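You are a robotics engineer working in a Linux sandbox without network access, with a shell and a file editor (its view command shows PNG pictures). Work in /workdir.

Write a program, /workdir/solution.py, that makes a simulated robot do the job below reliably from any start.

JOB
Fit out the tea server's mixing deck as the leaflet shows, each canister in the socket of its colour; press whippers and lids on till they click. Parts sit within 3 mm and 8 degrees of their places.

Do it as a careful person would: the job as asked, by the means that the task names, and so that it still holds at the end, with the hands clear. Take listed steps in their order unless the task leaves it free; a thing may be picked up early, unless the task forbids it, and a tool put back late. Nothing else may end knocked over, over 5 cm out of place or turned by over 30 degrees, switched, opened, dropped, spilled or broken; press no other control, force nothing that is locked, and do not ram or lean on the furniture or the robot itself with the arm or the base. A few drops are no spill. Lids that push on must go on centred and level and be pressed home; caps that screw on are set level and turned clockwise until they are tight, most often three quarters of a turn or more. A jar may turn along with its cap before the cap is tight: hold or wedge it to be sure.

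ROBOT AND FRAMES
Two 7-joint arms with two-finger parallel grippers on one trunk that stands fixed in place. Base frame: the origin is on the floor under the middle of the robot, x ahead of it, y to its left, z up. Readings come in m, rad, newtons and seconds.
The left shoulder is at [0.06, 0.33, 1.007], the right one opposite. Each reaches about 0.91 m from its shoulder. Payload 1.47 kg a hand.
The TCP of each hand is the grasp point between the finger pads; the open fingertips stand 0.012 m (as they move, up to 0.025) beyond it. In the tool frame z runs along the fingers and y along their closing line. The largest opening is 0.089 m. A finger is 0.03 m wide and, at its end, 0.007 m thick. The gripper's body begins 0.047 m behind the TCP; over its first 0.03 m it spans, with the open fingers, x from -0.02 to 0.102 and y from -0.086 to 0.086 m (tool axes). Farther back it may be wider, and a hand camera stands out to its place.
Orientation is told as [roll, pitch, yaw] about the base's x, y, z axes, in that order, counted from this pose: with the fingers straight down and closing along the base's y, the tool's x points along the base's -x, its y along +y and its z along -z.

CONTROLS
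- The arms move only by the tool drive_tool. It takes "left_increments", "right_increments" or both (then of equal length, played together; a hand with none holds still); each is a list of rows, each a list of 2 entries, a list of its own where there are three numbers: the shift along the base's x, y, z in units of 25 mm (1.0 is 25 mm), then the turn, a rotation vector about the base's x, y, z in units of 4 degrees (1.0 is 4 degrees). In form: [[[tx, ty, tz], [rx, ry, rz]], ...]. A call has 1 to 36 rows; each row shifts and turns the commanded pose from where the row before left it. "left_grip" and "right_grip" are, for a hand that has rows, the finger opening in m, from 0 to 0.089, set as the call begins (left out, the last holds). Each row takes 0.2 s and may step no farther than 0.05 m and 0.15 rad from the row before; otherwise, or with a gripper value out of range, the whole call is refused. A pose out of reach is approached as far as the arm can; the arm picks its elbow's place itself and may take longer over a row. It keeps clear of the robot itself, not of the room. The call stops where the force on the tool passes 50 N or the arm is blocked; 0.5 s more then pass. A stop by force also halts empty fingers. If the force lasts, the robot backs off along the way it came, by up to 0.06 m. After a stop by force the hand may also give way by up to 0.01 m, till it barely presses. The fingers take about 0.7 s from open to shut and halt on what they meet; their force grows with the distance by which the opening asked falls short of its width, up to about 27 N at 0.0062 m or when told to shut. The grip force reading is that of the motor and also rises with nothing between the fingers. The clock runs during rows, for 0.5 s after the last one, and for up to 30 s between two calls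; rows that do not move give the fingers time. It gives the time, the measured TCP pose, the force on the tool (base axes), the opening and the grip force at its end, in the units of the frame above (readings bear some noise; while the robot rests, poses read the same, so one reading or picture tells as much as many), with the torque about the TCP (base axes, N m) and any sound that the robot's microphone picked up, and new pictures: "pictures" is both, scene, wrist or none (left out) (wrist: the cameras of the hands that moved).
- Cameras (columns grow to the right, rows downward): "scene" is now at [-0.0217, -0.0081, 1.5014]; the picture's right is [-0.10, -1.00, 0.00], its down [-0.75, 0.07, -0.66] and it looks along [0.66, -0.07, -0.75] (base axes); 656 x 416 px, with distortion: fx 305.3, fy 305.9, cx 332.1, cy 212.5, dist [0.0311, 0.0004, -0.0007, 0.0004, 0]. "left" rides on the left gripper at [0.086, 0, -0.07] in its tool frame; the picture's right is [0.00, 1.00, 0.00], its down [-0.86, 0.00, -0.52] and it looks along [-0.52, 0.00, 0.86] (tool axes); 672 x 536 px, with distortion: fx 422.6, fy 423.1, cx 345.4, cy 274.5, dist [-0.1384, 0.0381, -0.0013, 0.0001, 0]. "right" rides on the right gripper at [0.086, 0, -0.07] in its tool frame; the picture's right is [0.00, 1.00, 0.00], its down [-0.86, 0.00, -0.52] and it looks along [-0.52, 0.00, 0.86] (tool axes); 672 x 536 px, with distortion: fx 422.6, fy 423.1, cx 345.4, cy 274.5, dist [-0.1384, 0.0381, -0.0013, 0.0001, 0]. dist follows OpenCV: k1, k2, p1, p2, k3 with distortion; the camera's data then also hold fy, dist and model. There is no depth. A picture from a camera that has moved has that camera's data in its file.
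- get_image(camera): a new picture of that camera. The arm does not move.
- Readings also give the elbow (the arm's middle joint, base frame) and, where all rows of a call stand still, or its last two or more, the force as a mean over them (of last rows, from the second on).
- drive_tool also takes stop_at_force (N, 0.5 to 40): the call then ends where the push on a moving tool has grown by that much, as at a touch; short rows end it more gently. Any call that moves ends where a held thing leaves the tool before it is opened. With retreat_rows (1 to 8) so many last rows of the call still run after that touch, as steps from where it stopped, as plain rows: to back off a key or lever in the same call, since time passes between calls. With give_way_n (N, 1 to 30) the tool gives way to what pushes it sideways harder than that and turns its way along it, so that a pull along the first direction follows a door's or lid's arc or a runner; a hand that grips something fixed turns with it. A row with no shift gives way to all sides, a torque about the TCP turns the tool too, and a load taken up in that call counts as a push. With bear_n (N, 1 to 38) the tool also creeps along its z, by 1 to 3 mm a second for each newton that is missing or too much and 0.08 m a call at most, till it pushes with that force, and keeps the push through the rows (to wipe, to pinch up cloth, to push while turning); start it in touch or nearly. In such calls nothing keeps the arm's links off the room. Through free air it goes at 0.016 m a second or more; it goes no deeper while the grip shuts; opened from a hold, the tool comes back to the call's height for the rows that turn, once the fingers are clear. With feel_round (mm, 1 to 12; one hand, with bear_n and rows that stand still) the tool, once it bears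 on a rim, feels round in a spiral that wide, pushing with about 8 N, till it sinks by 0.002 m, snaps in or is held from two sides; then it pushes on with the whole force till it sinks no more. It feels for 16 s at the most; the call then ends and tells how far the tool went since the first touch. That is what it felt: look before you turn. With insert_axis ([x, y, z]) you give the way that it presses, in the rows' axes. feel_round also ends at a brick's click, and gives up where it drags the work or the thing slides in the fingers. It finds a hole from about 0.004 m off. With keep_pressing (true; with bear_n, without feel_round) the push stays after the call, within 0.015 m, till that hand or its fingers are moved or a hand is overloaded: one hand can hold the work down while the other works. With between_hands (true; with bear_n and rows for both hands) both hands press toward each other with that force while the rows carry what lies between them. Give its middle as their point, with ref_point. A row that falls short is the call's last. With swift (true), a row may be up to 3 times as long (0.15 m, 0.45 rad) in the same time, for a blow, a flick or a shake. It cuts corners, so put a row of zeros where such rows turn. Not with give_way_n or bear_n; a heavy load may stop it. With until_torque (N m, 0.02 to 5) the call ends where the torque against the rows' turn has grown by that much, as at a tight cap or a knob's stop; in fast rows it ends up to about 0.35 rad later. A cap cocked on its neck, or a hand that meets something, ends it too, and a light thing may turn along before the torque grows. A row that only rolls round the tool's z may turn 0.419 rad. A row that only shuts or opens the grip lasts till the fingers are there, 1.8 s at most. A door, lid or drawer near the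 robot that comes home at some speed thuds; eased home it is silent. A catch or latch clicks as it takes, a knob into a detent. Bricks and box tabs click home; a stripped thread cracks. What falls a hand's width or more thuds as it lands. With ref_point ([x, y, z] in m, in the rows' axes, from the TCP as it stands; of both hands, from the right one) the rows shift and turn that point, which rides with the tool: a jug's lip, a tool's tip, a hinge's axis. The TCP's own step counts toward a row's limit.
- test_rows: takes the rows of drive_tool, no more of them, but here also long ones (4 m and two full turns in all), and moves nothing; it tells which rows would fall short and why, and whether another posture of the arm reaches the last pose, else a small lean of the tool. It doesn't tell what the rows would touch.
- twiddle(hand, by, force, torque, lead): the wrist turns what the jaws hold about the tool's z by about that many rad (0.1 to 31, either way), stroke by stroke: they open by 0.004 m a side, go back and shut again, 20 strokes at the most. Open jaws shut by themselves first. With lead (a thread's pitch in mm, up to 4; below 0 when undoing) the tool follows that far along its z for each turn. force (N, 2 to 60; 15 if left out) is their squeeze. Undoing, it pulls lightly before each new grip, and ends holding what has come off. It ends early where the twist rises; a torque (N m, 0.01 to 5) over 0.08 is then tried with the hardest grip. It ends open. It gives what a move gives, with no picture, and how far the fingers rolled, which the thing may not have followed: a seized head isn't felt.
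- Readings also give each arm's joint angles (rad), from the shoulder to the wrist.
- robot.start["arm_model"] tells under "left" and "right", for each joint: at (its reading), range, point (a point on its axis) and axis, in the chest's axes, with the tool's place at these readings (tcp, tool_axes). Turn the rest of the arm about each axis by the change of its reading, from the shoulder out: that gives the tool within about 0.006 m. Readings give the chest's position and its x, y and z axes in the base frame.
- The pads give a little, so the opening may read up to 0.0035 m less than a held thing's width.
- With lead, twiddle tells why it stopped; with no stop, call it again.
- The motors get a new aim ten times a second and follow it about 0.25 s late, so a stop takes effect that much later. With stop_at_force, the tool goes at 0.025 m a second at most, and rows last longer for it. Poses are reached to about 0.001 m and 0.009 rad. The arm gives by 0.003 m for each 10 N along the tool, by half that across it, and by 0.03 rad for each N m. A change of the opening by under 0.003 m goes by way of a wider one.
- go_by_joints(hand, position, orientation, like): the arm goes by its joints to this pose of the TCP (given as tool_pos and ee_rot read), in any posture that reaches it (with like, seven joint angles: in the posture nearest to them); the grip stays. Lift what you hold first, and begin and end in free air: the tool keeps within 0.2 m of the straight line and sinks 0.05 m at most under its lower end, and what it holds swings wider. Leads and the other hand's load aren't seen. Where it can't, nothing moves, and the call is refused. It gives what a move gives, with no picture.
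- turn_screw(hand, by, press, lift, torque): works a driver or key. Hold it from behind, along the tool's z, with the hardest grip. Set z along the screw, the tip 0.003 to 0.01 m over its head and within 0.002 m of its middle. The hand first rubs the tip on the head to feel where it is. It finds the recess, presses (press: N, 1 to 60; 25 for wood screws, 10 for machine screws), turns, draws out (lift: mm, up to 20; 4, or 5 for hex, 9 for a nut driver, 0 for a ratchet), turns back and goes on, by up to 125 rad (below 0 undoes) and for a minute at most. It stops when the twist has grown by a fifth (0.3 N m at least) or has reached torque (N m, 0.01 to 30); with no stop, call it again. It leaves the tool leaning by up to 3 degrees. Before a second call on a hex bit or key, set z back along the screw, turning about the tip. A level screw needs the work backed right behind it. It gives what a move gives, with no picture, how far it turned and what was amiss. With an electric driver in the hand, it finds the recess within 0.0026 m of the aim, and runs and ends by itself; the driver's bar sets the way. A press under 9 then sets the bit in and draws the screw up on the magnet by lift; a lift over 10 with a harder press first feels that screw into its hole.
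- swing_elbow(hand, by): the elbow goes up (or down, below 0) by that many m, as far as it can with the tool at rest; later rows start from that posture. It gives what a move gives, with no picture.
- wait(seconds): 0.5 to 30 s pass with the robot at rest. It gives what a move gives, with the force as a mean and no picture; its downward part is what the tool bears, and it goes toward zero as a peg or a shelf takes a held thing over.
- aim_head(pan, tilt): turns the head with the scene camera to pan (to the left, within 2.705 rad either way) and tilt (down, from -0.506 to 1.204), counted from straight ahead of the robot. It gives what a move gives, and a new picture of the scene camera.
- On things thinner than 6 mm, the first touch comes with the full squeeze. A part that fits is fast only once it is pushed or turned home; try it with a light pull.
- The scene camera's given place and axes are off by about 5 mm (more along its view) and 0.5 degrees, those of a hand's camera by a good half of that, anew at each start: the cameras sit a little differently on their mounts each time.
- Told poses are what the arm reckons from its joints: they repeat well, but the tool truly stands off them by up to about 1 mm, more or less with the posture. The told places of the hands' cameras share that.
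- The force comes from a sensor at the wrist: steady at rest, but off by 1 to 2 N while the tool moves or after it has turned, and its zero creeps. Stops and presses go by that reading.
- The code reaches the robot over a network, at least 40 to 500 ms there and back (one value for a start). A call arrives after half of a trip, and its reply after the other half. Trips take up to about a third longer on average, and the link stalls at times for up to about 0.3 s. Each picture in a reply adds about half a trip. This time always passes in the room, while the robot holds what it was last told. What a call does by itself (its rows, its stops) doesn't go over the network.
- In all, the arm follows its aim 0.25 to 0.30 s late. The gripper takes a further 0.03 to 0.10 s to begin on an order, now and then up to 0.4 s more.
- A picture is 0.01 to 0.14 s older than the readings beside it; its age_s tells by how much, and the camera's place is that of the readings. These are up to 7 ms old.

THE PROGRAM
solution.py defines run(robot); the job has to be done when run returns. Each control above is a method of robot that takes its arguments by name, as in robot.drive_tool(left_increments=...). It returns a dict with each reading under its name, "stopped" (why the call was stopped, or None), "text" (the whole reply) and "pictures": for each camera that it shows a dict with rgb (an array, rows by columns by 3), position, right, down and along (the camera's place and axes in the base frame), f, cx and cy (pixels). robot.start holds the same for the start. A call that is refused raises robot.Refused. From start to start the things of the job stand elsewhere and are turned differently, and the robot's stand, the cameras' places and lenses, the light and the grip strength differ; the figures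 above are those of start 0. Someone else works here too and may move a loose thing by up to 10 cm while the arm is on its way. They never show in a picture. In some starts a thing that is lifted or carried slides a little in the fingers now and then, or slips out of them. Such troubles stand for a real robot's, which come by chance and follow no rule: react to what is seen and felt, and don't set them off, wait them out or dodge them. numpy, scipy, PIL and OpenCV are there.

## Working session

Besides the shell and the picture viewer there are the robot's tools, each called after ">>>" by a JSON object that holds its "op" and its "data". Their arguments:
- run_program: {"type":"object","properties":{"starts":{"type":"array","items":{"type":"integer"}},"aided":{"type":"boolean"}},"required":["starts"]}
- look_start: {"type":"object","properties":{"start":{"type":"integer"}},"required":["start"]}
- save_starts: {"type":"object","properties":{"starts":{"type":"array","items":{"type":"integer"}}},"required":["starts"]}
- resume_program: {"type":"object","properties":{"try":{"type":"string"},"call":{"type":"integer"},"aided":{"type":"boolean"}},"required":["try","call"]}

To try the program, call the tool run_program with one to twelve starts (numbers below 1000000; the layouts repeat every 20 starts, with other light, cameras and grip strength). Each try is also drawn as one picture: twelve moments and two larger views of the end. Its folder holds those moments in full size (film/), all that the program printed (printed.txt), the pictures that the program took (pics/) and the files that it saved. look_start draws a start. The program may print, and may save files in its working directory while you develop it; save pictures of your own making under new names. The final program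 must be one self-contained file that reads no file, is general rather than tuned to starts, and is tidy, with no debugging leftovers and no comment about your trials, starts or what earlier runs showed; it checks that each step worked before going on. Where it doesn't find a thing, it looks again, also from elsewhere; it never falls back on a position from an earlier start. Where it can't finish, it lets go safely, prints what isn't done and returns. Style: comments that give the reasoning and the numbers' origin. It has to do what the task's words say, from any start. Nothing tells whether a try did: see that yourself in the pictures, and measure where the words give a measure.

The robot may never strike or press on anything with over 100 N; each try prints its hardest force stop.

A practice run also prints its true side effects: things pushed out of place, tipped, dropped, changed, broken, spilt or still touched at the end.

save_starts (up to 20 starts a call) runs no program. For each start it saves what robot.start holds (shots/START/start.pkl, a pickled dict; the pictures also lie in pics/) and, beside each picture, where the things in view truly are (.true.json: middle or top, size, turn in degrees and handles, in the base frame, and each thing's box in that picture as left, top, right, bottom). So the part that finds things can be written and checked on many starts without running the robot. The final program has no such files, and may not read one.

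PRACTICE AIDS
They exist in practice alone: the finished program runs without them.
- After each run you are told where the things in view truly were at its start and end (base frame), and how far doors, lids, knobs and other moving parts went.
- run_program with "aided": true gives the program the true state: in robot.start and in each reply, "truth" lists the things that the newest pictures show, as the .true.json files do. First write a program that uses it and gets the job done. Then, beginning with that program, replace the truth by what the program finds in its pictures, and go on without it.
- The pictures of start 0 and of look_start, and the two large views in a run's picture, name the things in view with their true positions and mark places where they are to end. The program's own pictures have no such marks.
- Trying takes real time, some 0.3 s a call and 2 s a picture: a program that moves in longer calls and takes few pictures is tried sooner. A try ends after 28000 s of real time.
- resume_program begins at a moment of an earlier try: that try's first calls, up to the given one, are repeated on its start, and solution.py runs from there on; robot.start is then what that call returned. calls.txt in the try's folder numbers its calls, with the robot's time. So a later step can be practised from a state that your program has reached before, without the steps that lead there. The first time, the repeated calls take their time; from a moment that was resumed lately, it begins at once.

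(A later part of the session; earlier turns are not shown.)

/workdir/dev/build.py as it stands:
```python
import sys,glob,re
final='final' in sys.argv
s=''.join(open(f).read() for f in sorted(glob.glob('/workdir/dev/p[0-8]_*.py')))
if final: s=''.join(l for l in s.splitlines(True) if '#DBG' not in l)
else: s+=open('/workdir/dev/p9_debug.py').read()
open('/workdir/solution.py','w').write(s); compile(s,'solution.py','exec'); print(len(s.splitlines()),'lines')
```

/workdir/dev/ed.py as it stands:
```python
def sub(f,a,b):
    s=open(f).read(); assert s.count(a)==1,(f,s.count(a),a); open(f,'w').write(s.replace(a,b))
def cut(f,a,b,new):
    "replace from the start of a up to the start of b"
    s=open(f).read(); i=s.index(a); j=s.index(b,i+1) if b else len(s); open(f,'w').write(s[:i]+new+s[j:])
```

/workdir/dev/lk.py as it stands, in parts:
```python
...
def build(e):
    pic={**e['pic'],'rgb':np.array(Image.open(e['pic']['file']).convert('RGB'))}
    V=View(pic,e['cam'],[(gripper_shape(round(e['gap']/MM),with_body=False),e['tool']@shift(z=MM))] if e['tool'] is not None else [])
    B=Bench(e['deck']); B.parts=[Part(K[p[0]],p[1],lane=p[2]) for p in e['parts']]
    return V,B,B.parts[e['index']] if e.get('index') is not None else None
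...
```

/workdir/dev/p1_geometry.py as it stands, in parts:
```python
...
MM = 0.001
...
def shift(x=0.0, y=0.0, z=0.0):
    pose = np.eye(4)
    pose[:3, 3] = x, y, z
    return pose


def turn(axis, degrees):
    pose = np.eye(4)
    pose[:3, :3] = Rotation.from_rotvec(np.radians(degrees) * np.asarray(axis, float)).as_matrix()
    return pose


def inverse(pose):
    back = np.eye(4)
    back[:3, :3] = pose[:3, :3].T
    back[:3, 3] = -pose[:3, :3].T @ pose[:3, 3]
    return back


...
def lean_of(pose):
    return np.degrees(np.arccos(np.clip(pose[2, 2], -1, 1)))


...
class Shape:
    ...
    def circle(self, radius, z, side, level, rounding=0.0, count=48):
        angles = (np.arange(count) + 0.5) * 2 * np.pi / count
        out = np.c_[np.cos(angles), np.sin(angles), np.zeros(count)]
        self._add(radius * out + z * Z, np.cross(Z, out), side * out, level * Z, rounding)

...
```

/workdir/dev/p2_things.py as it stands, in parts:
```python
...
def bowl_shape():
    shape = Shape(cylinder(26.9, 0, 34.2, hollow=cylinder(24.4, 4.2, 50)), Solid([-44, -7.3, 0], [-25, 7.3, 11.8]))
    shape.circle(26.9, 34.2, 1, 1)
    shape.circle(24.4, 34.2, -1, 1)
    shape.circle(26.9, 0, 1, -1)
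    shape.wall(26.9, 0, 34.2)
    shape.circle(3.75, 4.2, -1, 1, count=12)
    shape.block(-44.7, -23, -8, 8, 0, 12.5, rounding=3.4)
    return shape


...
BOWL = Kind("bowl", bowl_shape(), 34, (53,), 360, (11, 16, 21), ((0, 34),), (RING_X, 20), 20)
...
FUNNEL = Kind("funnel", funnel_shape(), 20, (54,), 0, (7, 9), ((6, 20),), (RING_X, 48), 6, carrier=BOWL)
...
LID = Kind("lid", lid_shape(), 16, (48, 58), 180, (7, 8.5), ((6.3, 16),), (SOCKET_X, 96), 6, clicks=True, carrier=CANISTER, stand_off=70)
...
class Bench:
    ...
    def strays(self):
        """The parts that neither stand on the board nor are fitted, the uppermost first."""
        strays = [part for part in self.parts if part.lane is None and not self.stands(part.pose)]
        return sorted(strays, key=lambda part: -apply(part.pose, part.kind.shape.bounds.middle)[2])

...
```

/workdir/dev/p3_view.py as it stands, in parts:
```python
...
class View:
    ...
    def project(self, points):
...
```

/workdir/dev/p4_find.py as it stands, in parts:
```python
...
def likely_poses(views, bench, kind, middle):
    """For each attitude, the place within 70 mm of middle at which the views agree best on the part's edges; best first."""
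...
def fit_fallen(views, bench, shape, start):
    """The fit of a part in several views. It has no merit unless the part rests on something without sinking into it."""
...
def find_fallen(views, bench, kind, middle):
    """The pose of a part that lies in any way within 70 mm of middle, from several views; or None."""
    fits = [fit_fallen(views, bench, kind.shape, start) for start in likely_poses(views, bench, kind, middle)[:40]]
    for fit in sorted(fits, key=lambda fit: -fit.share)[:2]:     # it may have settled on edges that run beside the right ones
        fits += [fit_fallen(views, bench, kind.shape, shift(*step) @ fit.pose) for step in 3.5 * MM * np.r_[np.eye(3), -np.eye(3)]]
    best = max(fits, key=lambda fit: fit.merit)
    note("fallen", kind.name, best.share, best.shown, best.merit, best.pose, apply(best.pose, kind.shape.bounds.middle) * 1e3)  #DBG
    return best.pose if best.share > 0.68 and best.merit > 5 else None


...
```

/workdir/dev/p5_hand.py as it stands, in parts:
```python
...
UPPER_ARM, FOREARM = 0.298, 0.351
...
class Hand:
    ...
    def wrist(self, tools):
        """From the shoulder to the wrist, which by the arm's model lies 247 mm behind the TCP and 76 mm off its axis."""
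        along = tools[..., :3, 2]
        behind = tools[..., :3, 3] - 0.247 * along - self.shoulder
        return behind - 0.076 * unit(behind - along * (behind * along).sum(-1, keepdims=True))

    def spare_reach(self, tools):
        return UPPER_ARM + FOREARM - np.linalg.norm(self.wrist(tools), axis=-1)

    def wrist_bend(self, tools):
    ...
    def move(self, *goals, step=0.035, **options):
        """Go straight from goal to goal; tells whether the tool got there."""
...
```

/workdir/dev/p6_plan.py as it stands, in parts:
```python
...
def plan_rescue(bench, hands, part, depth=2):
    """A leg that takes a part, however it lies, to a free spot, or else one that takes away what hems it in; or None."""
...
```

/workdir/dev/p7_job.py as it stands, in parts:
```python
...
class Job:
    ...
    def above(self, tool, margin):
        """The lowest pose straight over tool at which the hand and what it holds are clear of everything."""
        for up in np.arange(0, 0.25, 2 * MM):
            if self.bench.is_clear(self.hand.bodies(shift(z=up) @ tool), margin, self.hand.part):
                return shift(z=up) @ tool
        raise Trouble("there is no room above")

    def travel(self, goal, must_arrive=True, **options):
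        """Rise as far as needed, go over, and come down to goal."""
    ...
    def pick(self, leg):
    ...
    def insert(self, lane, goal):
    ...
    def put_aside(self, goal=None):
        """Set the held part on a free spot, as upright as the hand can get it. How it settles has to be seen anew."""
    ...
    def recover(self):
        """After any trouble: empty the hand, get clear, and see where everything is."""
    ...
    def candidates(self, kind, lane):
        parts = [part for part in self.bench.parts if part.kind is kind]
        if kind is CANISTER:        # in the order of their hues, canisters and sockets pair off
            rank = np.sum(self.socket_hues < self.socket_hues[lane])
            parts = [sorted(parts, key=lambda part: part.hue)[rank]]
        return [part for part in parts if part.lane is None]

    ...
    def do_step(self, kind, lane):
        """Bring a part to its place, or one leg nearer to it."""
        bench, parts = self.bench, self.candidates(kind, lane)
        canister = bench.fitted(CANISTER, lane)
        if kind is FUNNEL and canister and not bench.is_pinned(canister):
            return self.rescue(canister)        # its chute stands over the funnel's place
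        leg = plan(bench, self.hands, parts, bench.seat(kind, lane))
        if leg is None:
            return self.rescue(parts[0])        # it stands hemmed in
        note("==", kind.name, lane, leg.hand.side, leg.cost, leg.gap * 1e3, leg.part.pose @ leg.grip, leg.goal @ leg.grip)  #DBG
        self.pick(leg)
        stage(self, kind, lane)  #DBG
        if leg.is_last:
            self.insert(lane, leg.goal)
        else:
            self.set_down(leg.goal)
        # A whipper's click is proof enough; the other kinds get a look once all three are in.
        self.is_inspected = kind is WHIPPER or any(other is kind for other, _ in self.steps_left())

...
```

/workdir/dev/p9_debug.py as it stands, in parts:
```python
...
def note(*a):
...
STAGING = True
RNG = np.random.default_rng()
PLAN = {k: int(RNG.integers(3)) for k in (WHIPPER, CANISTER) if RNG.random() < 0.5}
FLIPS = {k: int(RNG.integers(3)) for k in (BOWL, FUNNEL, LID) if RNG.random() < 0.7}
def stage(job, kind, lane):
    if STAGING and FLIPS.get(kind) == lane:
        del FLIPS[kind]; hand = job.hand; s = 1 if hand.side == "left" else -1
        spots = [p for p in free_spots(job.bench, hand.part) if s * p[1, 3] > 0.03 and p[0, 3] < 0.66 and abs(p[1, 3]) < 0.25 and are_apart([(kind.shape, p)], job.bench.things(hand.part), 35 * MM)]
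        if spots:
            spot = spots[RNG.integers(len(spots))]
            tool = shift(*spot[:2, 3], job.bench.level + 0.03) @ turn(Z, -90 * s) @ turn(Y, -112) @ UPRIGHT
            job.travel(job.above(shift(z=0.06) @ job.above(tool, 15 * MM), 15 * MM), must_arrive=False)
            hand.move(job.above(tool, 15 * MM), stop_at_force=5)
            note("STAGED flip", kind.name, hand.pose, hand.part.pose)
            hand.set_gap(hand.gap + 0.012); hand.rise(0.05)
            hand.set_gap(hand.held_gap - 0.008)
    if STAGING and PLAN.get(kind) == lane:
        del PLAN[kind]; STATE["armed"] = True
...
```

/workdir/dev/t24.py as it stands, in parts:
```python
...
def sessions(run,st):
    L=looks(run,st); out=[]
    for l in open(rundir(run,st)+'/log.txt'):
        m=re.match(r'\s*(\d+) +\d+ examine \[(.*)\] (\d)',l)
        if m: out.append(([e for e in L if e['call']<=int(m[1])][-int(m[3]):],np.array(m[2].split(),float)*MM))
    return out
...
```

```bash
cd /workdir/dev && cat > /tmp/e4.py <<'E'
import sys; sys.path.insert(0,'/workdir/dev')
from ed import *
sub('p5_hand.py','''        return UPPER_ARM + FOREARM - np.linalg.norm(self.wrist(tools), axis=-1)
''','''        """How much farther the arm could go, till it is straight or comes near the other hand's home."""
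        return np.minimum(UPPER_ARM + FOREARM - np.linalg.norm(self.wrist(tools), axis=-1),
                          0.3 + np.sign(self.shoulder[1]) * tools[..., 1, 3])
''')
sub('p9_debug.py','''            job.travel(job.above(shift(z=0.06) @ job.above(tool, 15 * MM), 15 * MM), must_arrive=False)
            hand.move(job.above(tool, 15 * MM), stop_at_force=5)
''','''            job.travel(job.above(shift(z=0.06) @ job.above(tool, 15 * MM), 15 * MM), must_arrive=False)
            hand.move(job.above(tool, 8 * MM), stop_at_force=5)
''')
E
python3 /tmp/e4.py && python3 build.py && (timeout 560 python3 t32.py 5 21 > /tmp/o1 2>&1 &  timeout 560 python3 t32.py 6 21 > /tmp/o2 2>&1; wait); cat /tmp/o1 /tmp/o2
```

```text
1898 lines
5 0 bowl 180 0 [-145. -295.] u [-0.  0.] 95(73) 15(41)
5 1 funnel 90 90 [  62. -170.] u [1.  0.3] 90(65) 20(22)
5 2 lid 90 90 [105. 289.] u [ 0.8 -0.6] 90(64) 20(20)
5 3 lid 180 90 [ 67. 309.] u [0. 0.] 95(74) 20(21)
5 4 funnel 180 90 [ -66. -161.] u [ 0. -0.] 95(73) 20(25)
5 5 canister 90 0 [-89. 300.] u [-0.9  0.4] 15(38)
5 6 whipper 105 90 [  94. -120.] u [0.6 0.8] NO LEG
5 7 bowl 180 0 [-150.  -43.] u [0. 0.] 95(75) 15(30)
5 8 funnel 90 180 [ -16. -206.] u [ 1.  -0.3] 20(27)
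5 9 lid 180 0 [ 83. 161.] u [-0. -0.] NO LEG
5 10 lid 180 0 [ 85. 168.] u [0. 0.] 95(76) 20(24)
5 11 funnel 90 270 [ -17. -146.] u [0.3 0.9] 20(27)
5 12 canister 90 90 [-96. 238.] u [ 0.4 -0.9] 25(26)
5 13 whipper 105 90 [  65. -203.] u [-0.9 -0.3] 15(45)
5 14 bowl 90 180 [ -97. -173.] u [1. 0.] 10(23)
5 15 funnel 180 0 [ -15. -262.] u [0. 0.] 95(72) 20(24)
5 16 lid 180 90 [  2. 188.] u [-0.  0.] 95(77) 25(26)
5 17 lid 180 90 [  0. 164.] u [0. 0.] 95(76) 25(26)
5 18 funnel 90 270 [  19. -161.] u [-0.9 -0.3] 20(35)
5 19 canister 90 90 [-115.  178.] u [0.4 0.9] 15(41)
5 20 whipper 105 90 [ 131. -132.] u [-0.8 -0.6] 15(37)
6 0 bowl 180 0 [-109. -165.] u [-0. -0.] 95(73) 10(23)
6 1 funnel 90 270 [ -62. -241.] u [ 0.2 -1. ] 20(23)
6 2 lid 180 90 [ 19. 190.] u [0. 0.] 95(81) 25(26)
6 3 lid 90 180 [108. 248.] u [0.8 0.6] 90(65) 20(24)
6 4 funnel 180 0 [  47. -283.] u [-0.  0.] 95(72) 20(36)
6 5 canister 90 0 [-64. 158.] u [ 1.  -0.3] 90(56) 10(22)
6 6 whipper 105 0 [ 128. -173.] u [0.4 0.9] 90(66) 10(29)
6 7 bowl 90 90 [ -81. -217.] u [ 1. -0.] 15(27)
6 8 funnel 180 90 [  47. -149.] u [ 0. -0.] 95(74) 20(26)
6 9 lid 90 90 [ 67. 175.] u [0.2 1. ] NO LEG
6 10 lid 180 0 [101. 199.] u [ 0. -0.] 95(78) 25(26)
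6 11 funnel 180 90 [  30. -152.] u [0. 0.] 95(75) 10(27)
6 12 canister 90 90 [-81. 231.] u [0.5 0.9] 15(29)
6 13 whipper 105 0 [  23. -324.] u [ 0.5 -0.8] 15(41)
6 14 bowl 90 180 [-145. -118.] u [0.6 0.8] 10(26)
6 15 funnel 90 180 [   1. -154.] u [-0.5 -0.8] 15(25)
6 16 lid 90 90 [ 49. 299.] u [0.5 0.9] 90(64) 20(20)
6 17 lid 180 90 [101. 178.] u [ 0. -0.] 95(82) 20(24)
6 18 funnel 180 90 [ -56. -221.] u [ 0. -0.] 95(73) 15(28)
6 19 canister 90 0 [-110.  269.] u [0.9 0.3] 5(20)
6 20 whipper 105 0 [  74. -185.] u [ 0.6 -0.7] 90(68) 15(28)
```

```bash
cd /workdir/dev && cat > /tmp/e5.py <<'E'
import sys; sys.path.insert(0,'/workdir/dev')
from ed import *
cut('p9_debug.py','def stage(job, kind, lane):','    if STAGING and PLAN.get','''def flip(job, kind, lane):
    if not (STAGING and FLIPS.get(kind) == lane): return False
    del FLIPS[kind]; bench = job.bench
    F = shift(z=kind.height * MM / 2) @ turn(X, 180) @ shift(z=-kind.height * MM / 2)
    for _ in range(3):
        leg = None
        for part in bench.strays() or job.candidates(kind, lane):
            if lean_of(part.pose) > 150: return True
            true = part.pose; part.pose = true @ F
            leg = plan_rescue(bench, job.hands, part, 0); part.pose = true
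            if leg: break
        if not leg: break
        leg.grip = F @ leg.grip; leg.goal = leg.goal @ inverse(F)
        note("STAGED flip", kind.name, leg.hand.side, part.pose @ leg.grip, leg.goal @ leg.grip, lean_of(leg.goal))
        job.pick(leg); job.put_aside(leg.goal); job.recover()
        for hand in job.hands: hand.tried.clear()
    return True
def stage(job, kind, lane):
''')
sub('p7_job.py','''        bench, parts = self.bench, self.candidates(kind, lane)
''','''        if flip(self, kind, lane): return  #DBG
        bench, parts = self.bench, self.candidates(kind, lane)
''')
sub('p9_debug.py','(BOWL, FUNNEL, LID) if RNG.random() < 0.7','(BOWL, FUNNEL, LID) if RNG.random() < (0.35 if k is BOWL else 0.7)')
E
python3 /tmp/e5.py && python3 build.py
```

```text
1905 lines
```

>>> {"op": "run_program", "data": {"starts": [44,45,46,48], "aided": true}}

```text
start 44: the program ran to its end; ended at 1093 s after 422 calls; force stops 0; side effects: none; picture: runs/019_start44/film.png
truly, at the start (base frame, m): mixing deck middle [0.685, -0.033, 0.77], turned -89.0 degrees; mixing bowl middle [0.568, -0.208, 0.767], turned -89.0 degrees; blue funnel middle [0.661, -0.206, 0.76], turned -89.0 degrees; green canister middle [0.58, 0.215, 0.791], turned -89.0 degrees; mixing bowl middle [0.569, -0.29, 0.767], turned -89.0 degrees; blue funnel middle [0.662, -0.288, 0.76], turned -89.0 degrees; brown canister middle [0.578, 0.297, 0.791], turned -89.0 degrees; mixing bowl middle [0.571, -0.372, 0.767], turned -89.0 degrees; blue funnel middle [0.664, -0.37, 0.76], turned -89.0 degrees; red canister middle [0.581, 0.133, 0.791], turned -89.0 degrees; yellow whipper middle [0.732, -0.204, 0.769], turned -89.0 degrees; canister lid middle [0.717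, 0.135, 0.758], turned -89.0 degrees; yellow whipper middle [0.733, -0.286, 0.769], turned -89.0 degrees; canister lid middle [0.715, 0.217, 0.758], turned -89.0 degrees; yellow whipper middle [0.735, -0.368, 0.769], turned -89.0 degrees; canister lid middle [0.713, 0.299, 0.758], turned -89.0 degrees
truly, at the end (base frame, m): mixing deck middle [0.685, -0.033, 0.77], turned -89.0 degrees; mixing bowl middle [0.638, 0.044, 0.787], turned -88.0 degrees; blue funnel middle [0.648, 0.044, 0.808], turned -87.0 degrees; green canister middle [0.7, 0.046, 0.811], turned -89.0 degrees; mixing bowl middle [0.64, -0.035, 0.787], turned -87.0 degrees; blue funnel middle [0.65, -0.035, 0.808], turned -87.0 degrees; brown canister middle [0.703, -0.033, 0.811], turned -89.0 degrees; mixing bowl middle [0.641, -0.112, 0.787], turned -89.0 degrees; blue funnel middle [0.651, -0.113, 0.808], turned -89.0 degrees; red canister middle [0.704, -0.111, 0.811], turned -89.0 degrees; yellow whipper middle [0.65, -0.112, 0.795], turned -98.0 degrees; canister lid middle [0.726, 0.046, 0.854], turned -89.0 degrees; yellow whipper middle [0.647, 0.044, 0.795], turned -110.0 degrees; canister lid middle [0.729, -0.11, 0.854], turned -89.0 degrees; yellow whipper middle [0.648, -0.034, 0.795], turned -88.0 degrees; canister lid middle [0.728, -0.032, 0.854], turned 91.0 degrees
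Trouble: the bowl is no longer where it was
Trouble: the whipper has slid in the fingers
Trouble: the canister slipped out of the right hand
All parts are fitted.

start 45: the program ran to its end; ended at 620 s after 158 calls; force stops 0; side effects: none; picture: runs/019_start45/film.png
truly, at the start (base frame, m): mixing deck middle [0.69, -0.063, 0.77], turned -90.0 degrees; mixing bowl middle [0.569, -0.235, 0.767], turned -90.0 degrees; blue funnel middle [0.662, -0.235, 0.76], turned -90.0 degrees; green canister middle [0.588, 0.187, 0.791], turned -90.0 degrees; mixing bowl middle [0.57, -0.317, 0.767], turned -90.0 degrees; blue funnel middle [0.663, -0.317, 0.76], turned -90.0 degrees; brown canister middle [0.588, 0.269, 0.791], turned -90.0 degrees; mixing bowl middle [0.57, -0.399, 0.767], turned -90.0 degrees; blue funnel middle [0.663, -0.399, 0.76], turned -90.0 degrees; red canister middle [0.589, 0.105, 0.791], turned -90.0 degrees; yellow whipper middle [0.733, -0.235, 0.769], turned -90.0 degrees; canister lid middle [0.724, 0.105, 0.758], turned -90.0 degrees; yellow whipper middle [0.734, -0.317, 0.769], turned -90.0 degrees; canister lid middle [0.724, 0.187, 0.758], turned -90.0 degrees; yellow whipper middle [0.734, -0.399, 0.769], turned -90.0 degrees; canister lid middle [0.724, 0.269, 0.758], turned -90.0 degrees
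truly, at the end (base frame, m): mixing deck middle [0.69, -0.063, 0.77], turned -90.0 degrees; mixing bowl middle [0.643, 0.015, 0.787], turned -90.0 degrees; blue funnel middle [0.662, -0.235, 0.76], turned -90.0 degrees; green canister middle [0.588, 0.187, 0.791], turned -90.0 degrees; mixing bowl middle [0.576, -0.319, 0.767], turned 17.0 degrees; blue funnel middle [0.663, -0.317, 0.76], turned -90.0 degrees; brown canister middle [0.588, 0.269, 0.791], turned -90.0 degrees; mixing bowl middle [0.57, -0.399, 0.767], turned -90.0 degrees; blue funnel middle [0.663, -0.399, 0.76], turned -90.0 degrees; red canister middle [0.589, 0.105, 0.791], turned -90.0 degrees; yellow whipper middle [0.733, -0.235, 0.769], turned -90.0 degrees; canister lid middle [0.724, 0.105, 0.758], turned -90.0 degrees; yellow whipper middle [0.734, -0.317, 0.769], turned -90.0 degrees; canister lid middle [0.724, 0.187, 0.758], turned -90.0 degrees; yellow whipper middle [0.734, -0.399, 0.769], turned -90.0 degrees; canister lid middle [0.724, 0.269, 0.758], turned -90.0 degrees
Stopped: not to be found: bowl
Not done (counted from the left): bowl 2, bowl 3, whipper 1, whipper 2, whipper 3, funnel 1, funnel 2, funnel 3, canister 3, canister 2, canister 1, lid 3, lid 2, lid 1

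start 46: the program ran to its end; ended at 875 s after 349 calls; force stops 0; side effects: none; picture: runs/019_start46/film.png
truly, at the start (base frame, m): mixing deck middle [0.69, -0.053, 0.77], turned -91.0 degrees; mixing bowl middle [0.565, -0.222, 0.767], turned -91.0 degrees; blue funnel middle [0.658, -0.224, 0.76], turned -91.0 degrees; green canister middle [0.594, 0.2, 0.791], turned -91.0 degrees; mixing bowl middle [0.563, -0.304, 0.767], turned -91.0 degrees; blue funnel middle [0.656, -0.306, 0.76], turned -91.0 degrees; brown canister middle [0.596, 0.281, 0.791], turned -91.0 degrees; mixing bowl middle [0.562, -0.386, 0.767], turned -91.0 degrees; blue funnel middle [0.655, -0.388, 0.76], turned -91.0 degrees; red canister middle [0.593, 0.118, 0.791], turned -91.0 degrees; yellow whipper middle [0.729, -0.225, 0.769], turned -91.0 degrees; canister lid middle [0.728, 0.115, 0.758], turned -91.0 degrees; yellow whipper middle [0.727, -0.307, 0.769], turned -91.0 degrees; canister lid middle [0.73, 0.197, 0.758], turned -91.0 degrees; yellow whipper middle [0.726, -0.389, 0.769], turned -91.0 degrees; canister lid middle [0.731, 0.279, 0.758], turned -91.0 degrees
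truly, at the end (base frame, m): mixing deck middle [0.69, -0.053, 0.77], turned -91.0 degrees; mixing bowl middle [0.646, 0.026, 0.787], turned -91.0 degrees; blue funnel middle [0.655, 0.026, 0.808], turned -93.0 degrees; green canister middle [0.707, 0.025, 0.811], turned -91.0 degrees; mixing bowl middle [0.643, -0.13, 0.787], turned -91.0 degrees; blue funnel middle [0.652, -0.13, 0.808], turned -178.0 degrees; brown canister middle [0.707, -0.054, 0.811], turned -91.0 degrees; mixing bowl middle [0.644, -0.052, 0.787], turned -92.0 degrees; blue funnel middle [0.653, -0.052, 0.808], turned -70.0 degrees; red canister middle [0.705, -0.131, 0.811], turned -91.0 degrees; yellow whipper middle [0.654, 0.026, 0.795], turned -93.0 degrees; canister lid middle [0.733, 0.025, 0.854], turned -91.0 degrees; yellow whipper middle [0.653, -0.052, 0.795], turned -93.0 degrees; canister lid middle [0.731, -0.131, 0.854], turned -92.0 degrees; yellow whipper middle [0.651, -0.13, 0.795], turned -94.0 degrees; canister lid middle [0.732, -0.054, 0.854], turned -91.0 degrees
Trouble: the funnel slipped out of the right hand
All parts are fitted.

start 48: the program ran to its end; ended at 990 s after 420 calls; force stops 0; side effects: none; picture: runs/019_start48/film.png
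truly, at the start (base frame, m): mixing deck middle [0.698, -0.043, 0.77], turned -91.0 degrees; mixing bowl middle [0.575, -0.213, 0.767], turned -91.0 degrees; blue funnel middle [0.668, -0.214, 0.76], turned -91.0 degrees; green canister middle [0.601, 0.208, 0.791], turned -91.0 degrees; mixing bowl middle [0.574, -0.295, 0.767], turned -91.0 degrees; blue funnel middle [0.667, -0.296, 0.76], turned -91.0 degrees; brown canister middle [0.602, 0.29, 0.791], turned -91.0 degrees; mixing bowl middle [0.573, -0.377, 0.767], turned -91.0 degrees; blue funnel middle [0.666, -0.378, 0.76], turned -91.0 degrees; red canister middle [0.6, 0.126, 0.791], turned -91.0 degrees; yellow whipper middle [0.739, -0.215, 0.769], turned -91.0 degrees; canister lid middle [0.735, 0.125, 0.758], turned -91.0 degrees; yellow whipper middle [0.738, -0.297, 0.769], turned -91.0 degrees; canister lid middle [0.736, 0.207, 0.758], turned -91.0 degrees; yellow whipper middle [0.737, -0.379, 0.769], turned -91.0 degrees; canister lid middle [0.737, 0.289, 0.758], turned -91.0 degrees
truly, at the end (base frame, m): mixing deck middle [0.698, -0.043, 0.77], turned -91.0 degrees; mixing bowl middle [0.654, 0.036, 0.787], turned -92.0 degrees; blue funnel middle [0.664, 0.036, 0.808], turned -91.0 degrees; green canister middle [0.716, 0.035, 0.811], turned -90.0 degrees; mixing bowl middle [0.653, -0.042, 0.787], turned -89.0 degrees; blue funnel middle [0.662, -0.12, 0.808], turned -91.0 degrees; brown canister middle [0.715, -0.042, 0.811], turned -91.0 degrees; mixing bowl middle [0.652, -0.121, 0.787], turned -90.0 degrees; blue funnel middle [0.662, -0.042, 0.808], turned 55.0 degrees; red canister middle [0.715, -0.12, 0.811], turned -91.0 degrees; canister lid middle [0.742, 0.035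, 0.854], turned 90.0 degrees; yellow whipper middle [0.661, -0.042, 0.795], turned -70.0 degrees; canister lid middle [0.74, -0.121, 0.854], turned -91.0 degrees; yellow whipper middle [0.661, -0.12, 0.795], turned -91.0 degrees; canister lid middle [0.741, -0.043, 0.854], turned -91.0 degrees
Trouble: the whipper slipped out of the right hand
All parts are fitted.
```

```bash
cd /workdir && for s in 44 45 46 48; do echo "# $s"; grep -E "STAGED|TROUBLE|TRUE|fallen|rescue|unfold |!! .*(thud)" runs/019_start$s/log.txt | sed -E 's/ z\[[^]]*\]//g' | cut -c1-175; done
```

```text
# 44
 58  123 STAGED flip bowl right <584 -374 777 h-33 t40> <565 -354 795 h-120 t50> 90.00
 62  135 TROUBLE the bowl is no longer where it was
 95  201 TROUBLE the whipper has slid in the fingers
114  248 TRUE [0.792, -0.211, 0.769] y2 t0 [0.733, -0.286, 0.769] y1 t0 [0.735, -0.368, 0.769] y1 t0
114  248 fallen whipper 0.99 0.96 148.16 <792.0 -211.8 749.6 y-102.8 l0.1> [792.0 -211.9 768.7]
117  270 unfold [0.66, -0.501, -0.864, 2.149, -0.38, 1.353, -0.051]
205  428 STAGED canister 7 19 False
209  435 TROUBLE the canister slipped out of the right hand
211  440 unfold [-0.026, -0.323, -0.319, 2.173, -0.101, 1.274, -0.298]
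225  473 TRUE [0.58, 0.215, 0.791] y1 t0 [0.578, 0.297, 0.791] y1 t0 [0.581, -0.017, 0.795] y68 t77
225  473 fallen canister 0.00 0.00 0.00 <645.1 -48.2 725.9 y-18.0 l90.0> [645.6 -6.0 747.8]
226  507 unfold [-0.993, -0.356, 0.515, 2.164, 0.183, 1.292, -0.553]
237  530 TRUE [0.58, 0.215, 0.791] y1 t0 [0.578, 0.297, 0.791] y1 t0 [0.581, -0.017, 0.795] y68 t77
237  530 fallen canister 0.93 0.40 127.95 <605.1 22.3 805.7 y5.8 l76.4> [581.1 -17.2 794.7]
237  530 == rescue canister right 24.86 58.00 <602.0 -60.6 850.7 y47.7 l134.4> <628 -310 849 h-30 t30> <616.2 -303.5 755.3 y-30.0 l10.0>
238  564 unfold [-0.867, -0.33, 0.414, 2.161, 0.133, 1.29, -0.511]
259  608 TRUE [0.58, 0.215, 0.791] y1 t0 [0.578, 0.297, 0.791] y1 t0 [0.596, -0.291, 0.791] y-30 t0
259  608 fallen canister 0.99 0.85 279.67 <617.4 -304.3 749.9 y-30.2 l0.0> [595.7 -291.7 790.2]
274  669 unfold [0.295, -0.368, -0.59, 2.161, -0.204, 1.295, -0.206]
315  748 STAGED flip lid left <714 305 776 h-89 t50> <595 252 782 h0 t35> 85.00
328  785 unfold [-0.785, -0.326, 0.34, 2.169, 0.115, 1.278, -0.494]
339  808 TRUE [0.717, 0.135, 0.758] y1 t0 [0.729, -0.11, 0.854] y1 t0 [0.579, 0.252, 0.774] y90 t90
339  808 fallen lid 0.83 0.97 107.07 <570.7 251.1 773.6 y89.7 l91.2> [578.6 251.1 773.4]
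339  808 STAGED flip lid right <569 251 777 h-0 t49> <589 -288 775 h0 t20> 160.00
340  842 unfold [-0.733, -0.319, 0.298, 2.169, 0.096, 1.276, -0.478]
353  876 unfold [-1.342, -0.459, 0.791, 2.155, 0.328, 1.335, -0.688]
364  894 TRUE [0.717, 0.135, 0.758] y1 t0 [0.729, -0.11, 0.854] y1 t0 [0.594, -0.287, 0.758] y-90 t180
364  894 fallen lid 0.95 1.00 212.77 <593 -288 764 h90 t2> [593.3 -288.2 756.3]
364  894 == rescue lid left 78.18 76.00 <587 -289 776 h-0 t51> <598 252 782 h0 t35> <585.8 252.3 775.2 y90.0 l95.0>
365  927 unfold [-0.007, -0.321, -0.335, 2.166, -0.106, 1.285, -0.295]
380  961 unfold [-2.131, 0.794, 2.122, 2.122, -0.658, 1.518, 0.192]
391  988 TRUE [0.717, 0.135, 0.758] y1 t0 [0.729, -0.11, 0.854] y1 t0 [0.61, 0.252, 0.758] y91 t0
391  988 fallen lid 0.90 0.80 138.32 <610.0 251.4 749.9 y90.5 l0.8> [610.0 251.5 757.9]
# 45
 45   99 STAGED flip bowl right <588 -320 792 h-12 t40> <565 -302 804 h120 t50> 90.00
 58  136 unfold [-2.599, 0.454, 2.365, 2.154, -0.321, 1.337, -0.106]
 69  162 TRUE [0.643, 0.015, 0.787] y0 t0 [0.576, -0.319, 0.767] y107 t180 [0.57, -0.399, 0.767] y0 t0
 69  162 fallen bowl 0.49 0.89 -0.00 <578.2 -329.3 747.6 y-79.3 l0.7> [576.7 -320.7 764.6]
 80  252 unfold [0.19, -0.347, -0.504, 2.161, -0.171, 1.293, -0.241]
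 95  300 unfold [-0.084, -0.314, -0.264, 2.171, -0.087, 1.274, -0.314]
102  313 TRUE [0.643, 0.015, 0.787] y0 t0 [0.576, -0.319, 0.767] y107 t180 [0.57, -0.399, 0.767] y0 t0
102  313 fallen bowl 0.42 0.41 -0.00 <639.1 28.5 763.6 y75.8 l26.5> [643.1 15.7 777.3]
106  354 unfold [0.101, -0.332, -0.426, 2.162, -0.136, 1.283, -0.262]
113  367 TRUE [0.643, 0.015, 0.787] y0 t0 [0.576, -0.319, 0.767] y107 t180 [0.57, -0.399, 0.767] y0 t0
113  367 fallen bowl 0.65 0.33 0.00 <650.7 6.4 744.0 y15.2 l8.1> [643.8 6.1 761.8]
114  400 unfold [0.058, -0.33, -0.391, 2.166, -0.124, 1.285, -0.281]
125  424 TRUE [0.643, 0.015, 0.787] y0 t0 [0.576, -0.319, 0.767] y107 t180 [0.57, -0.399, 0.767] y0 t0
125  424 fallen bowl 0.49 0.22 -0.00 <628.8 -161.6 731.7 y-128.6 l7.8> [635.6 -153.3 747.5]
134  471 TRUE [0.643, 0.015, 0.787] y0 t0 [0.576, -0.319, 0.767] y107 t180 [0.57, -0.399, 0.767] y0 t0
134  471 fallen bowl 0.68 0.11 0.00 <652.2 12.0 739.3 y174.6 l5.6> [660.9 12.8 756.3]
137  510 unfold [0.675, -0.518, -0.866, 2.15, -0.398, 1.363, -0.035]
143  526 unfold [-0.066, -0.312, -0.279, 2.164, -0.091, 1.279, -0.305]
146  532 TRUE [0.643, 0.015, 0.787] y0 t0 [0.576, -0.319, 0.767] y107 t180 [0.57, -0.399, 0.767] y0 t0
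146  532 fallen bowl 0.62 0.32 0.00 <661.4 14.3 745.3 y133.6 l14.0> [663.8 5.8 762.3]
149  570 unfold [0.913, -0.688, -0.995, 2.131, -0.564, 1.45, 0.112]
156  585 TRUE [0.643, 0.015, 0.787] y0 t0 [0.576, -0.319, 0.767] y107 t180 [0.57, -0.399, 0.767] y0 t0
156  585 fallen bowl 0.83 0.11 0.00 <735.1 -152.2 740.9 y165.3 l79.1> [740.1 -170.3 737.4]
# 46
 32   74 STAGED flip bowl right <581 -303 791 h10 t40> <594 -323 803 h120 t50> 90.00
 47  124 unfold [-1.403, -0.483, 0.831, 2.15, 0.361, 1.349, -0.721]
 56  140 TRUE [0.565, -0.222, 0.767] y-1 t0 [0.603, -0.341, 0.767] y135 t180 [0.561, -0.387, 0.767] y-2 t0
 56  140 fallen bowl 0.96 0.61 111.18 <609 -348 782 h-46 t0> [602.8 -342.1 764.7]
 56  140 == rescue bowl right 78.13 71.00 <608 -355 795 h78 t50> <602 -323 789 h-30 t35> <591.8 -316.9 780.8 y-123.3 l95.0>
 76  223 TRUE [0.565, -0.222, 0.767] y-1 t0 [0.585, -0.307, 0.773] y-30 t90 [0.561, -0.388, 0.767] y-3 t0
 76  223 fallen bowl 0.92 0.71 108.11 <595.2 -323.3 776.2 y-120.7 l90.4> [584.4 -308.0 772.4]
 76  223 == rescue bowl right 29.40 63.00 <574 -306 792 h-31 t42> <565 -301 787 h30 t35> <556.4 -305.8 756.3 y-49.1 l15.0>
 96  297 TRUE [0.565, -0.222, 0.767] y-1 t0 [0.552, -0.299, 0.767] y-47 t0 [0.561, -0.388, 0.767] y-3 t0
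 96  297 fallen bowl 0.97 0.87 202.13 <557.7 -305.8 748.9 y-48.0 l0.3> [552.0 -299.4 765.9]
197  526 TROUBLE the funnel slipped out of the right hand
201  533 unfold [0.445, -0.414, -0.709, 2.161, -0.271, 1.312, -0.155]
212  558 TRUE [0.655, 0.026, 0.808] y-3 t0 [0.657, -0.204, 0.76] y-22 t0 [0.655, -0.388, 0.76] y-1 t0
212  558 fallen funnel 0.98 0.88 172.65 <656.2 -204.5 749.5 y154.3 l0.3> [656.2 -204.5 759.4]
# 48
 90  170 STAGED whipper 6 15 False
 94  177 TROUBLE the whipper slipped out of the right hand
102  196 unfold [-1.991, 0.96, 2.105, 2.094, -0.784, 1.644, 0.297]
109  210 TRUE [0.662, 0.036, 0.795] y-1 t0 [0.724, -0.247, 0.769] y-2 t0 [0.737, -0.379, 0.769] y-1 t0
109  210 fallen whipper 0.99 0.94 140.87 <724.9 -246.7 750.1 y-0.0 l0.1> [725.0 -246.6 769.2]
148  289 STAGED flip funnel right <665 -384 775 h67 t50> <610 -225 785 h-15 t35> 85.00
171  345 TRUE [0.663, 0.036, 0.808] y-1 t0 [0.667, -0.296, 0.76] y-1 t0 [0.598, -0.22, 0.777] y-15 t90
171  345 fallen funnel 0.75 0.84 56.13 <590.3 -218.0 777.7 y-26.0 l89.0> [599.9 -220.3 777.9]
171  345 STAGED flip funnel left <588 -217 784 h-14 t41> <561 -252 777 h90 t40> 170.00
172  362 unfold [0.087, -0.337, -0.414, 2.168, -0.14, 1.285, -0.267]
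184  396 unfold [-2.025, 0.92, 2.112, 2.105, -0.75, 1.613, 0.288]
198  427 TRUE [0.663, 0.036, 0.808] y-1 t0 [0.667, -0.296, 0.76] y-1 t0 [0.559, -0.256, 0.76] y166 t180
198  427 fallen funnel 0.86 0.95 141.17 <560 -256 770 h77 t1> [560.3 -255.7 759.9]
198  427 == rescue funnel right 73.67 72.00 <557 -250 775 h-58 t51> <610 -225 786 h-15 t35> <604.7 -223.8 778.4 y80.0 l95.0>
221  492 TRUE [0.663, 0.036, 0.808] y-1 t0 [0.667, -0.296, 0.76] y-1 t0 [0.638, -0.229, 0.76] y153 t0
221  492 fallen funnel 0.99 0.88 174.29 <638.4 -228.5 749.9 y-102.8 l0.1> [638.4 -228.6 759.8]
332  712 STAGED flip lid left <736 132 776 h-91 t50> <616 251 782 h15 t35> 85.00
355  769 TRUE [0.601, 0.246, 0.774] y105 t90 [0.74, -0.121, 0.854] y-1 t0 [0.741, -0.043, 0.854] y-1 t0
355  769 fallen lid 0.75 0.96 85.62 <594.0 244.0 773.4 y106.3 l89.8> [601.6 246.2 773.4]
355  769 STAGED flip lid right <593 244 780 h16 t40> <597 -293 775 h0 t30> 160.00
376  845 TRUE [0.6, -0.293, 0.758] y-90 t180 [0.74, -0.121, 0.854] y-1 t0 [0.741, -0.043, 0.854] y-1 t0
376  845 fallen lid 0.97 1.00 223.64 <601 -294 765 h90 t2> [600.3 -293.6 757.5]
376  845 == rescue lid right 75.54 66.00 <601 -302 776 h90 t51> <612 -298 788 h-15 t35> <602.2 -295.3 779.6 y-15.0 l95.0>
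396  916 TRUE [0.63, -0.303, 0.758] y166 t0 [0.74, -0.121, 0.854] y-1 t0 [0.741, -0.043, 0.854] y-1 t0
396  916 fallen lid 0.94 0.83 156.58 <630.6 -303.1 750.0 y166.5 l1.9> [630.7 -302.9 758.0]
```

```bash
cd /workdir && grep -h unfolded runs/019_*/log.txt | head -5; awk '$1>=45 && $1<=70' runs/019_start45/log.txt | cut -c1-170; sed -n 12,40p dev/t24.py; cat dev/v.py; cd dev && python3 - <<'E'
import sys; sys.argv=['x']
from t24 import *
es,pt=sessions(19,45)[0]
ims=[]
for e in es:
    V,B,_=build(e); c=V.project(np.array([.576,-.319,.767])).astype(int); im=cv2.resize(V.rgb,None,fx=1,fy=1); ims.append(im)
    print(e['call'],e['side'],c)
Image.fromarray(np.vstack([np.hstack(ims[:2]),np.hstack(ims[2:])])).save('/tmp/a.png')
E
```

```text
118  272 unfolded [-0.375, -0.302, -0.014, 2.171, -0.002, 1.271, -0.389]
212  441 unfolded [-0.384, -0.304, -0.007, 2.169, -0.002, 1.274, -0.389]
227  508 unfolded [-0.379, -0.302, -0.012, 2.169, -0.003, 1.271, -0.387]
239  566 unfolded [-0.386, -0.304, -0.005, 2.171, -0.002, 1.272, -0.391]
275  672 unfolded [-0.38, -0.304, -0.01, 2.169, -0.005, 1.274, -0.387]
 45   99 check 0.98 0.63 [0.1 0.2 -0.1 0.9 -2.9 0.0]
 45   99 STAGED flip bowl right <588 -320 792 h-12 t40> <565 -302 804 h120 t50> 90.00
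 47  106 resight 0.96 0.66 [0.8 -0.6 -1.0 -0.1]
 49  110 resight 0.96 0.53 [-0.1 -0.2 -1.3 -0.0]
 50  112 grip 52.70 [0.1 0.0 0.4]
 50  112 aside <544.2 -265.9 795.0 y-150.0 l90.0> <565 -302 805 h120 t50>
 58  136 unfold [-2.599, 0.454, 2.365, 2.154, -0.321, 1.337, -0.106]
 59  140 unfolded [-0.384, -0.304, -0.009, 2.169, 0.0, 1.274, -0.394]
 61  142 find bowl 0.67 [579.5 -327.8 770.8] 0.59 0.95 0.98 <578.4 -328.3 750.5 y-74.7 l0.2>
 61  142 nose 0.72 1.00
 61  142 find bowl 0.21 [515.5 -257.4 770.8] 0.32 0.92 0.16 <498.1 -226.9 750.5 y99.8 l0.0>
 61  142 find bowl 0.18 [568.0 -301.7 770.8] 0.59 0.95 0.98 <578.4 -328.4 750.4 y-74.7 l0.1>
 61  142 nose 0.66 1.00
 61  142 find bowl 0.12 [576.7 -348.1 770.8] 0.59 0.95 0.98 <578.4 -328.3 750.5 y-74.7 l0.1>
 61  142 nose 0.68 1.00
 61  142 find bowl 0.11 [515.3 -206.3 770.8] 0.32 0.92 0.15 <498.1 -223.4 750.4 y99.5 l0.0>
 69  162 examine [579.5 -327.8 770.8] 4
 69  162 TRUE [0.643, 0.015, 0.787] y0 t0 z[0.77, 0.804] [0.576, -0.319, 0.767] y107 t180 z[0.75, 0.784] [0.57, -0.399, 0.767] y0 t0 z[0.75, 0.784]
 69  162 fallen bowl 0.49 0.89 -0.00 <578.2 -329.3 747.6 y-79.3 l0.7> [576.7 -320.7 764.6]
if __name__=='__main__':
  solution.note=lambda *a:None
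  for a in sys.argv[1:]:
    run,st,*which=map(int,a.split(':'))
    for n,(es,pt) in enumerate(sessions(run,st)):
        if which and n not in which: continue
        Vs=[build(e)[0] for e in es]; B=build(es[-1])[1]
        for kind in B.missing_kinds():
            t=time.time(); p=find_fallen(Vs,B,kind,pt); t=time.time()-t
            if p is None: print(a,n,kind.name,'NONE',round(t),(pt*1e3).round(),[(x['centre'],x['tilt']) for x in truths(es,kind) if np.linalg.norm(np.array(x['centre'])[:2]-pt[:2])<.09]); continue
            c=apply(p,kind.shape.bounds.middle); T=min(truths(es,kind),key=lambda x:np.linalg.norm(np.array(x['centre'])-c))
            print(a,n,kind.name,round(t),'s err',((c-T['centre'])*1e3).round(1),'lean',round(lean_of(p)),T['tilt'],end=' ')
            part=Part(kind,p); B.parts.append(part)
            if not B.stands(p):
                t=time.time(); leg=plan_rescue(B,[Hand(R,'left'),Hand(R,'right')],part); print(round(time.time()-t),'s',end=' ')
                if leg: note(leg.part.kind.name,leg.hand.side,leg.cost,leg.gap*1e3,leg.part.pose@leg.grip,leg.goal@leg.grip,lean_of(leg.goal))
                else: print('NO LEG')
            else: print()
from lk import *
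def show(run,st,call,crop=None):
    e=at(run,st,call); V,B,p=build(e)
    items=[(p.kind.shape,p.pose)] if p else []
    items+=[(q.kind.shape,q.pose) for q in B.parts if q is not p and q.lane is not None and q.kind in(CANISTER,LID)]
    return label(draw(V,items,[(DECK,B.deck)],scale=1,crop=crop),f'{st}:{call}')
if __name__=='__main__':
    a=[tuple(map(int,x.split(':'))) for x in sys.argv[1:]]
    tile([show(*x) for x in a],2,'/tmp/a.png')
63 right [326 221]
65 right [332 198]
67 right [326 218]
69 right [343 229]
```

View /tmp/a.png

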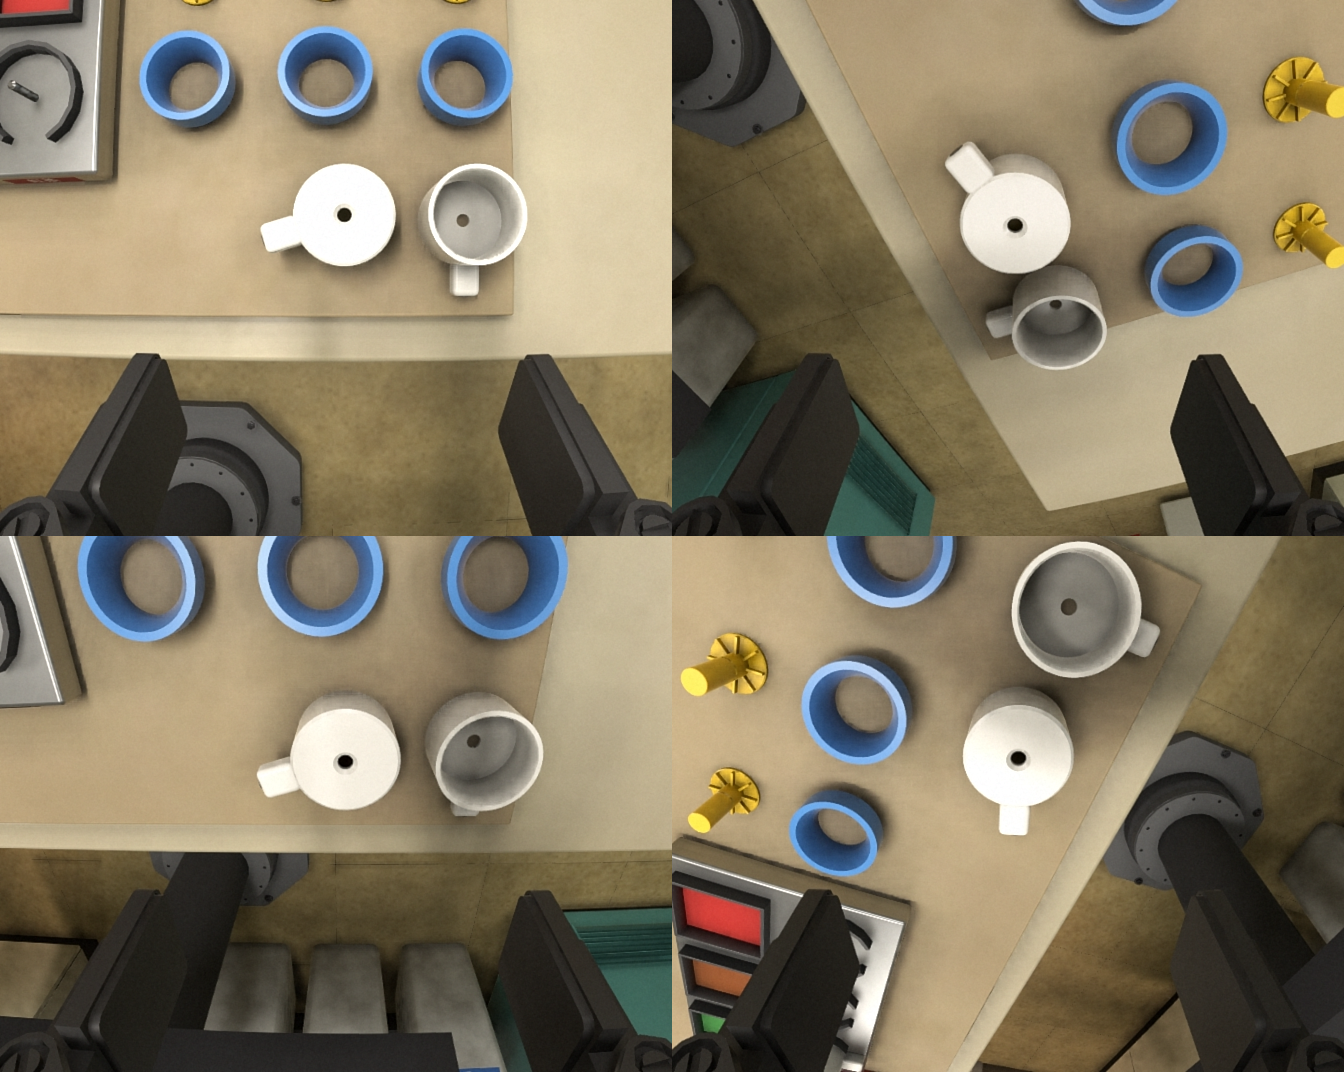

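```bash
cd /workdir/dev && cat > /tmp/e6.py <<'E'
import sys; sys.path.insert(0,'/workdir/dev')
from ed import *
cut('p4_find.py','    fits = [fit_fallen(views, bench, kind.shape, start) for start in likely_poses','    best = max(fits','''    shape, height = kind.shape, kind.height * MM
    fits = [fit_fallen(views, bench, shape, start) for start in likely_poses(views, bench, kind, middle)[:40]]
    # A part has much the same outline turned over, and a fit may have settled on edges that run beside the right ones.
    fits += [fit_fallen(views, bench, shape, fit.pose @ shift(z=height) @ turn(X, 180))
             for fit in sorted(fits, key=lambda fit: -fit.share * fit.shown)[:5]]
    fits += [fit_fallen(views, bench, shape, shift(*step) @ fit.pose)
             for fit in sorted(fits, key=lambda fit: -fit.share)[:2] for step in 3.5 * MM * np.r_[np.eye(3), -np.eye(3)]]
''')
sub('p2_things.py','''    shape.circle(3.75, 4.2, -1, 1, count=12)
''','''    shape.circle(3.75, 4.2, -1, 1, count=12)
    shape.circle(3.75, 0, -1, -1, count=12)
''')
E
python3 /tmp/e6.py && python3 build.py && (timeout 560 python3 t24.py 19:45:0 19:46 19:44 > /tmp/o1 2>&1 &  timeout 560 python3 t24.py 19:48 > /tmp/o2 2>&1; wait); cut -c1-200 /tmp/o1 /tmp/o2
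```

```text
1910 lines
19:45:0 0 bowl NONE 32 [ 580. -328.  771.] [([0.576, -0.319, 0.767], 180), ([0.57, -0.399, 0.767], 0)]
19:46 0 bowl 32 s err [-0.3 -1.  -2.4] lean 179 180 13 s   0    0 bowl right 78.24 71.00 <608 -355 794 h78 t50> <602 -323 789 h-30 t35> 95.00
19:46 1 bowl 33 s err [-0.6 -1.  -0.6] lean 90 90 1 s   0    0 bowl right 29.40 63.00 <574 -306 792 h-31 t42> <565 -301 787 h30 t35> 15.00
19:46 2 bowl 32 s err [-0.  -0.3 -1.1] lean 0 0 
19:46 3 funnel 15 s err [-0.8 -0.5 -0.7] lean 0 0 
19:44 0 whipper 13 s err [-0.  -0.9 -0.2] lean 0 0 
19:44 1 canister NONE 67 [578.  59. 800.] [([0.611, 0.053, 0.859], 0), ([0.618, 0.033, 0.859], 2), ([0.601, 0.008, 0.85], 28), ([0.581, -0.017, 0.795], 77)]
19:44 2 canister 69 s err [ 0.1 -0.2 -0.3] lean 76 77 1 s   0    0 canister right 24.86 58.00 <602.0 -60.6 850.7 y47.7 l134.4> <628 -310 849 h-30 t30> 10.00
19:44 3 canister 69 s err [-0.3 -0.7 -0.8] lean 0 0 
19:44 4 lid 31 s err [-0.4 -0.9 -0.6] lean 91 90 17 s   0    0 lid left 22.70 76.00 <588 251 777 h-0 t31> <580 217 775 h45 t35> 25.00
19:44 5 lid 32 s err [-0.7 -1.2 -1.7] lean 179 180 1 s   0    0 lid left 78.18 76.00 <587 -289 777 h-0 t51> <598 252 782 h0 t35> 95.00
19:44 6 lid 29 s err [ 0.  -0.5 -0.1] lean 1 0 
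19:48 0 whipper 13 s err [1.  0.4 0.2] lean 0 0 
19:48 1 funnel 15 s err [ 1.7 -0.1  0.2] lean 89 90 3 s   0    0 funnel right 21.04 72.00 <604 -221 791 h-13 t29> <789 -253 776 h-30 t40> 20.00
19:48 2 funnel 15 s err [ 1.6 -0.1  0.5] lean 177 180 3 s   0    0 funnel right 73.88 72.00 <559 -262 776 h77 t47> <609 -225 786 h-15 t35> 95.00
19:48 3 funnel 15 s err [ 0.4  0.4 -0.2] lean 0 0 
19:48 4 lid 35 s err [ 0.8  0.3 -0.8] lean 89 90 18 s   0    0 lid left 22.05 76.00 <610 249 777 h16 t29> <770 210 775 h15 t35> 25.00
19:48 5 lid 35 s err [ 0.3 -0.6 -0.5] lean 178 180 2 s   0    0 lid right 75.56 66.00 <601 -302 776 h90 t51> <612 -298 788 h-15 t35> 95.00
19:48 6 lid 35 s err [ 0.7  0.1 -0.1] lean 2 0 
```

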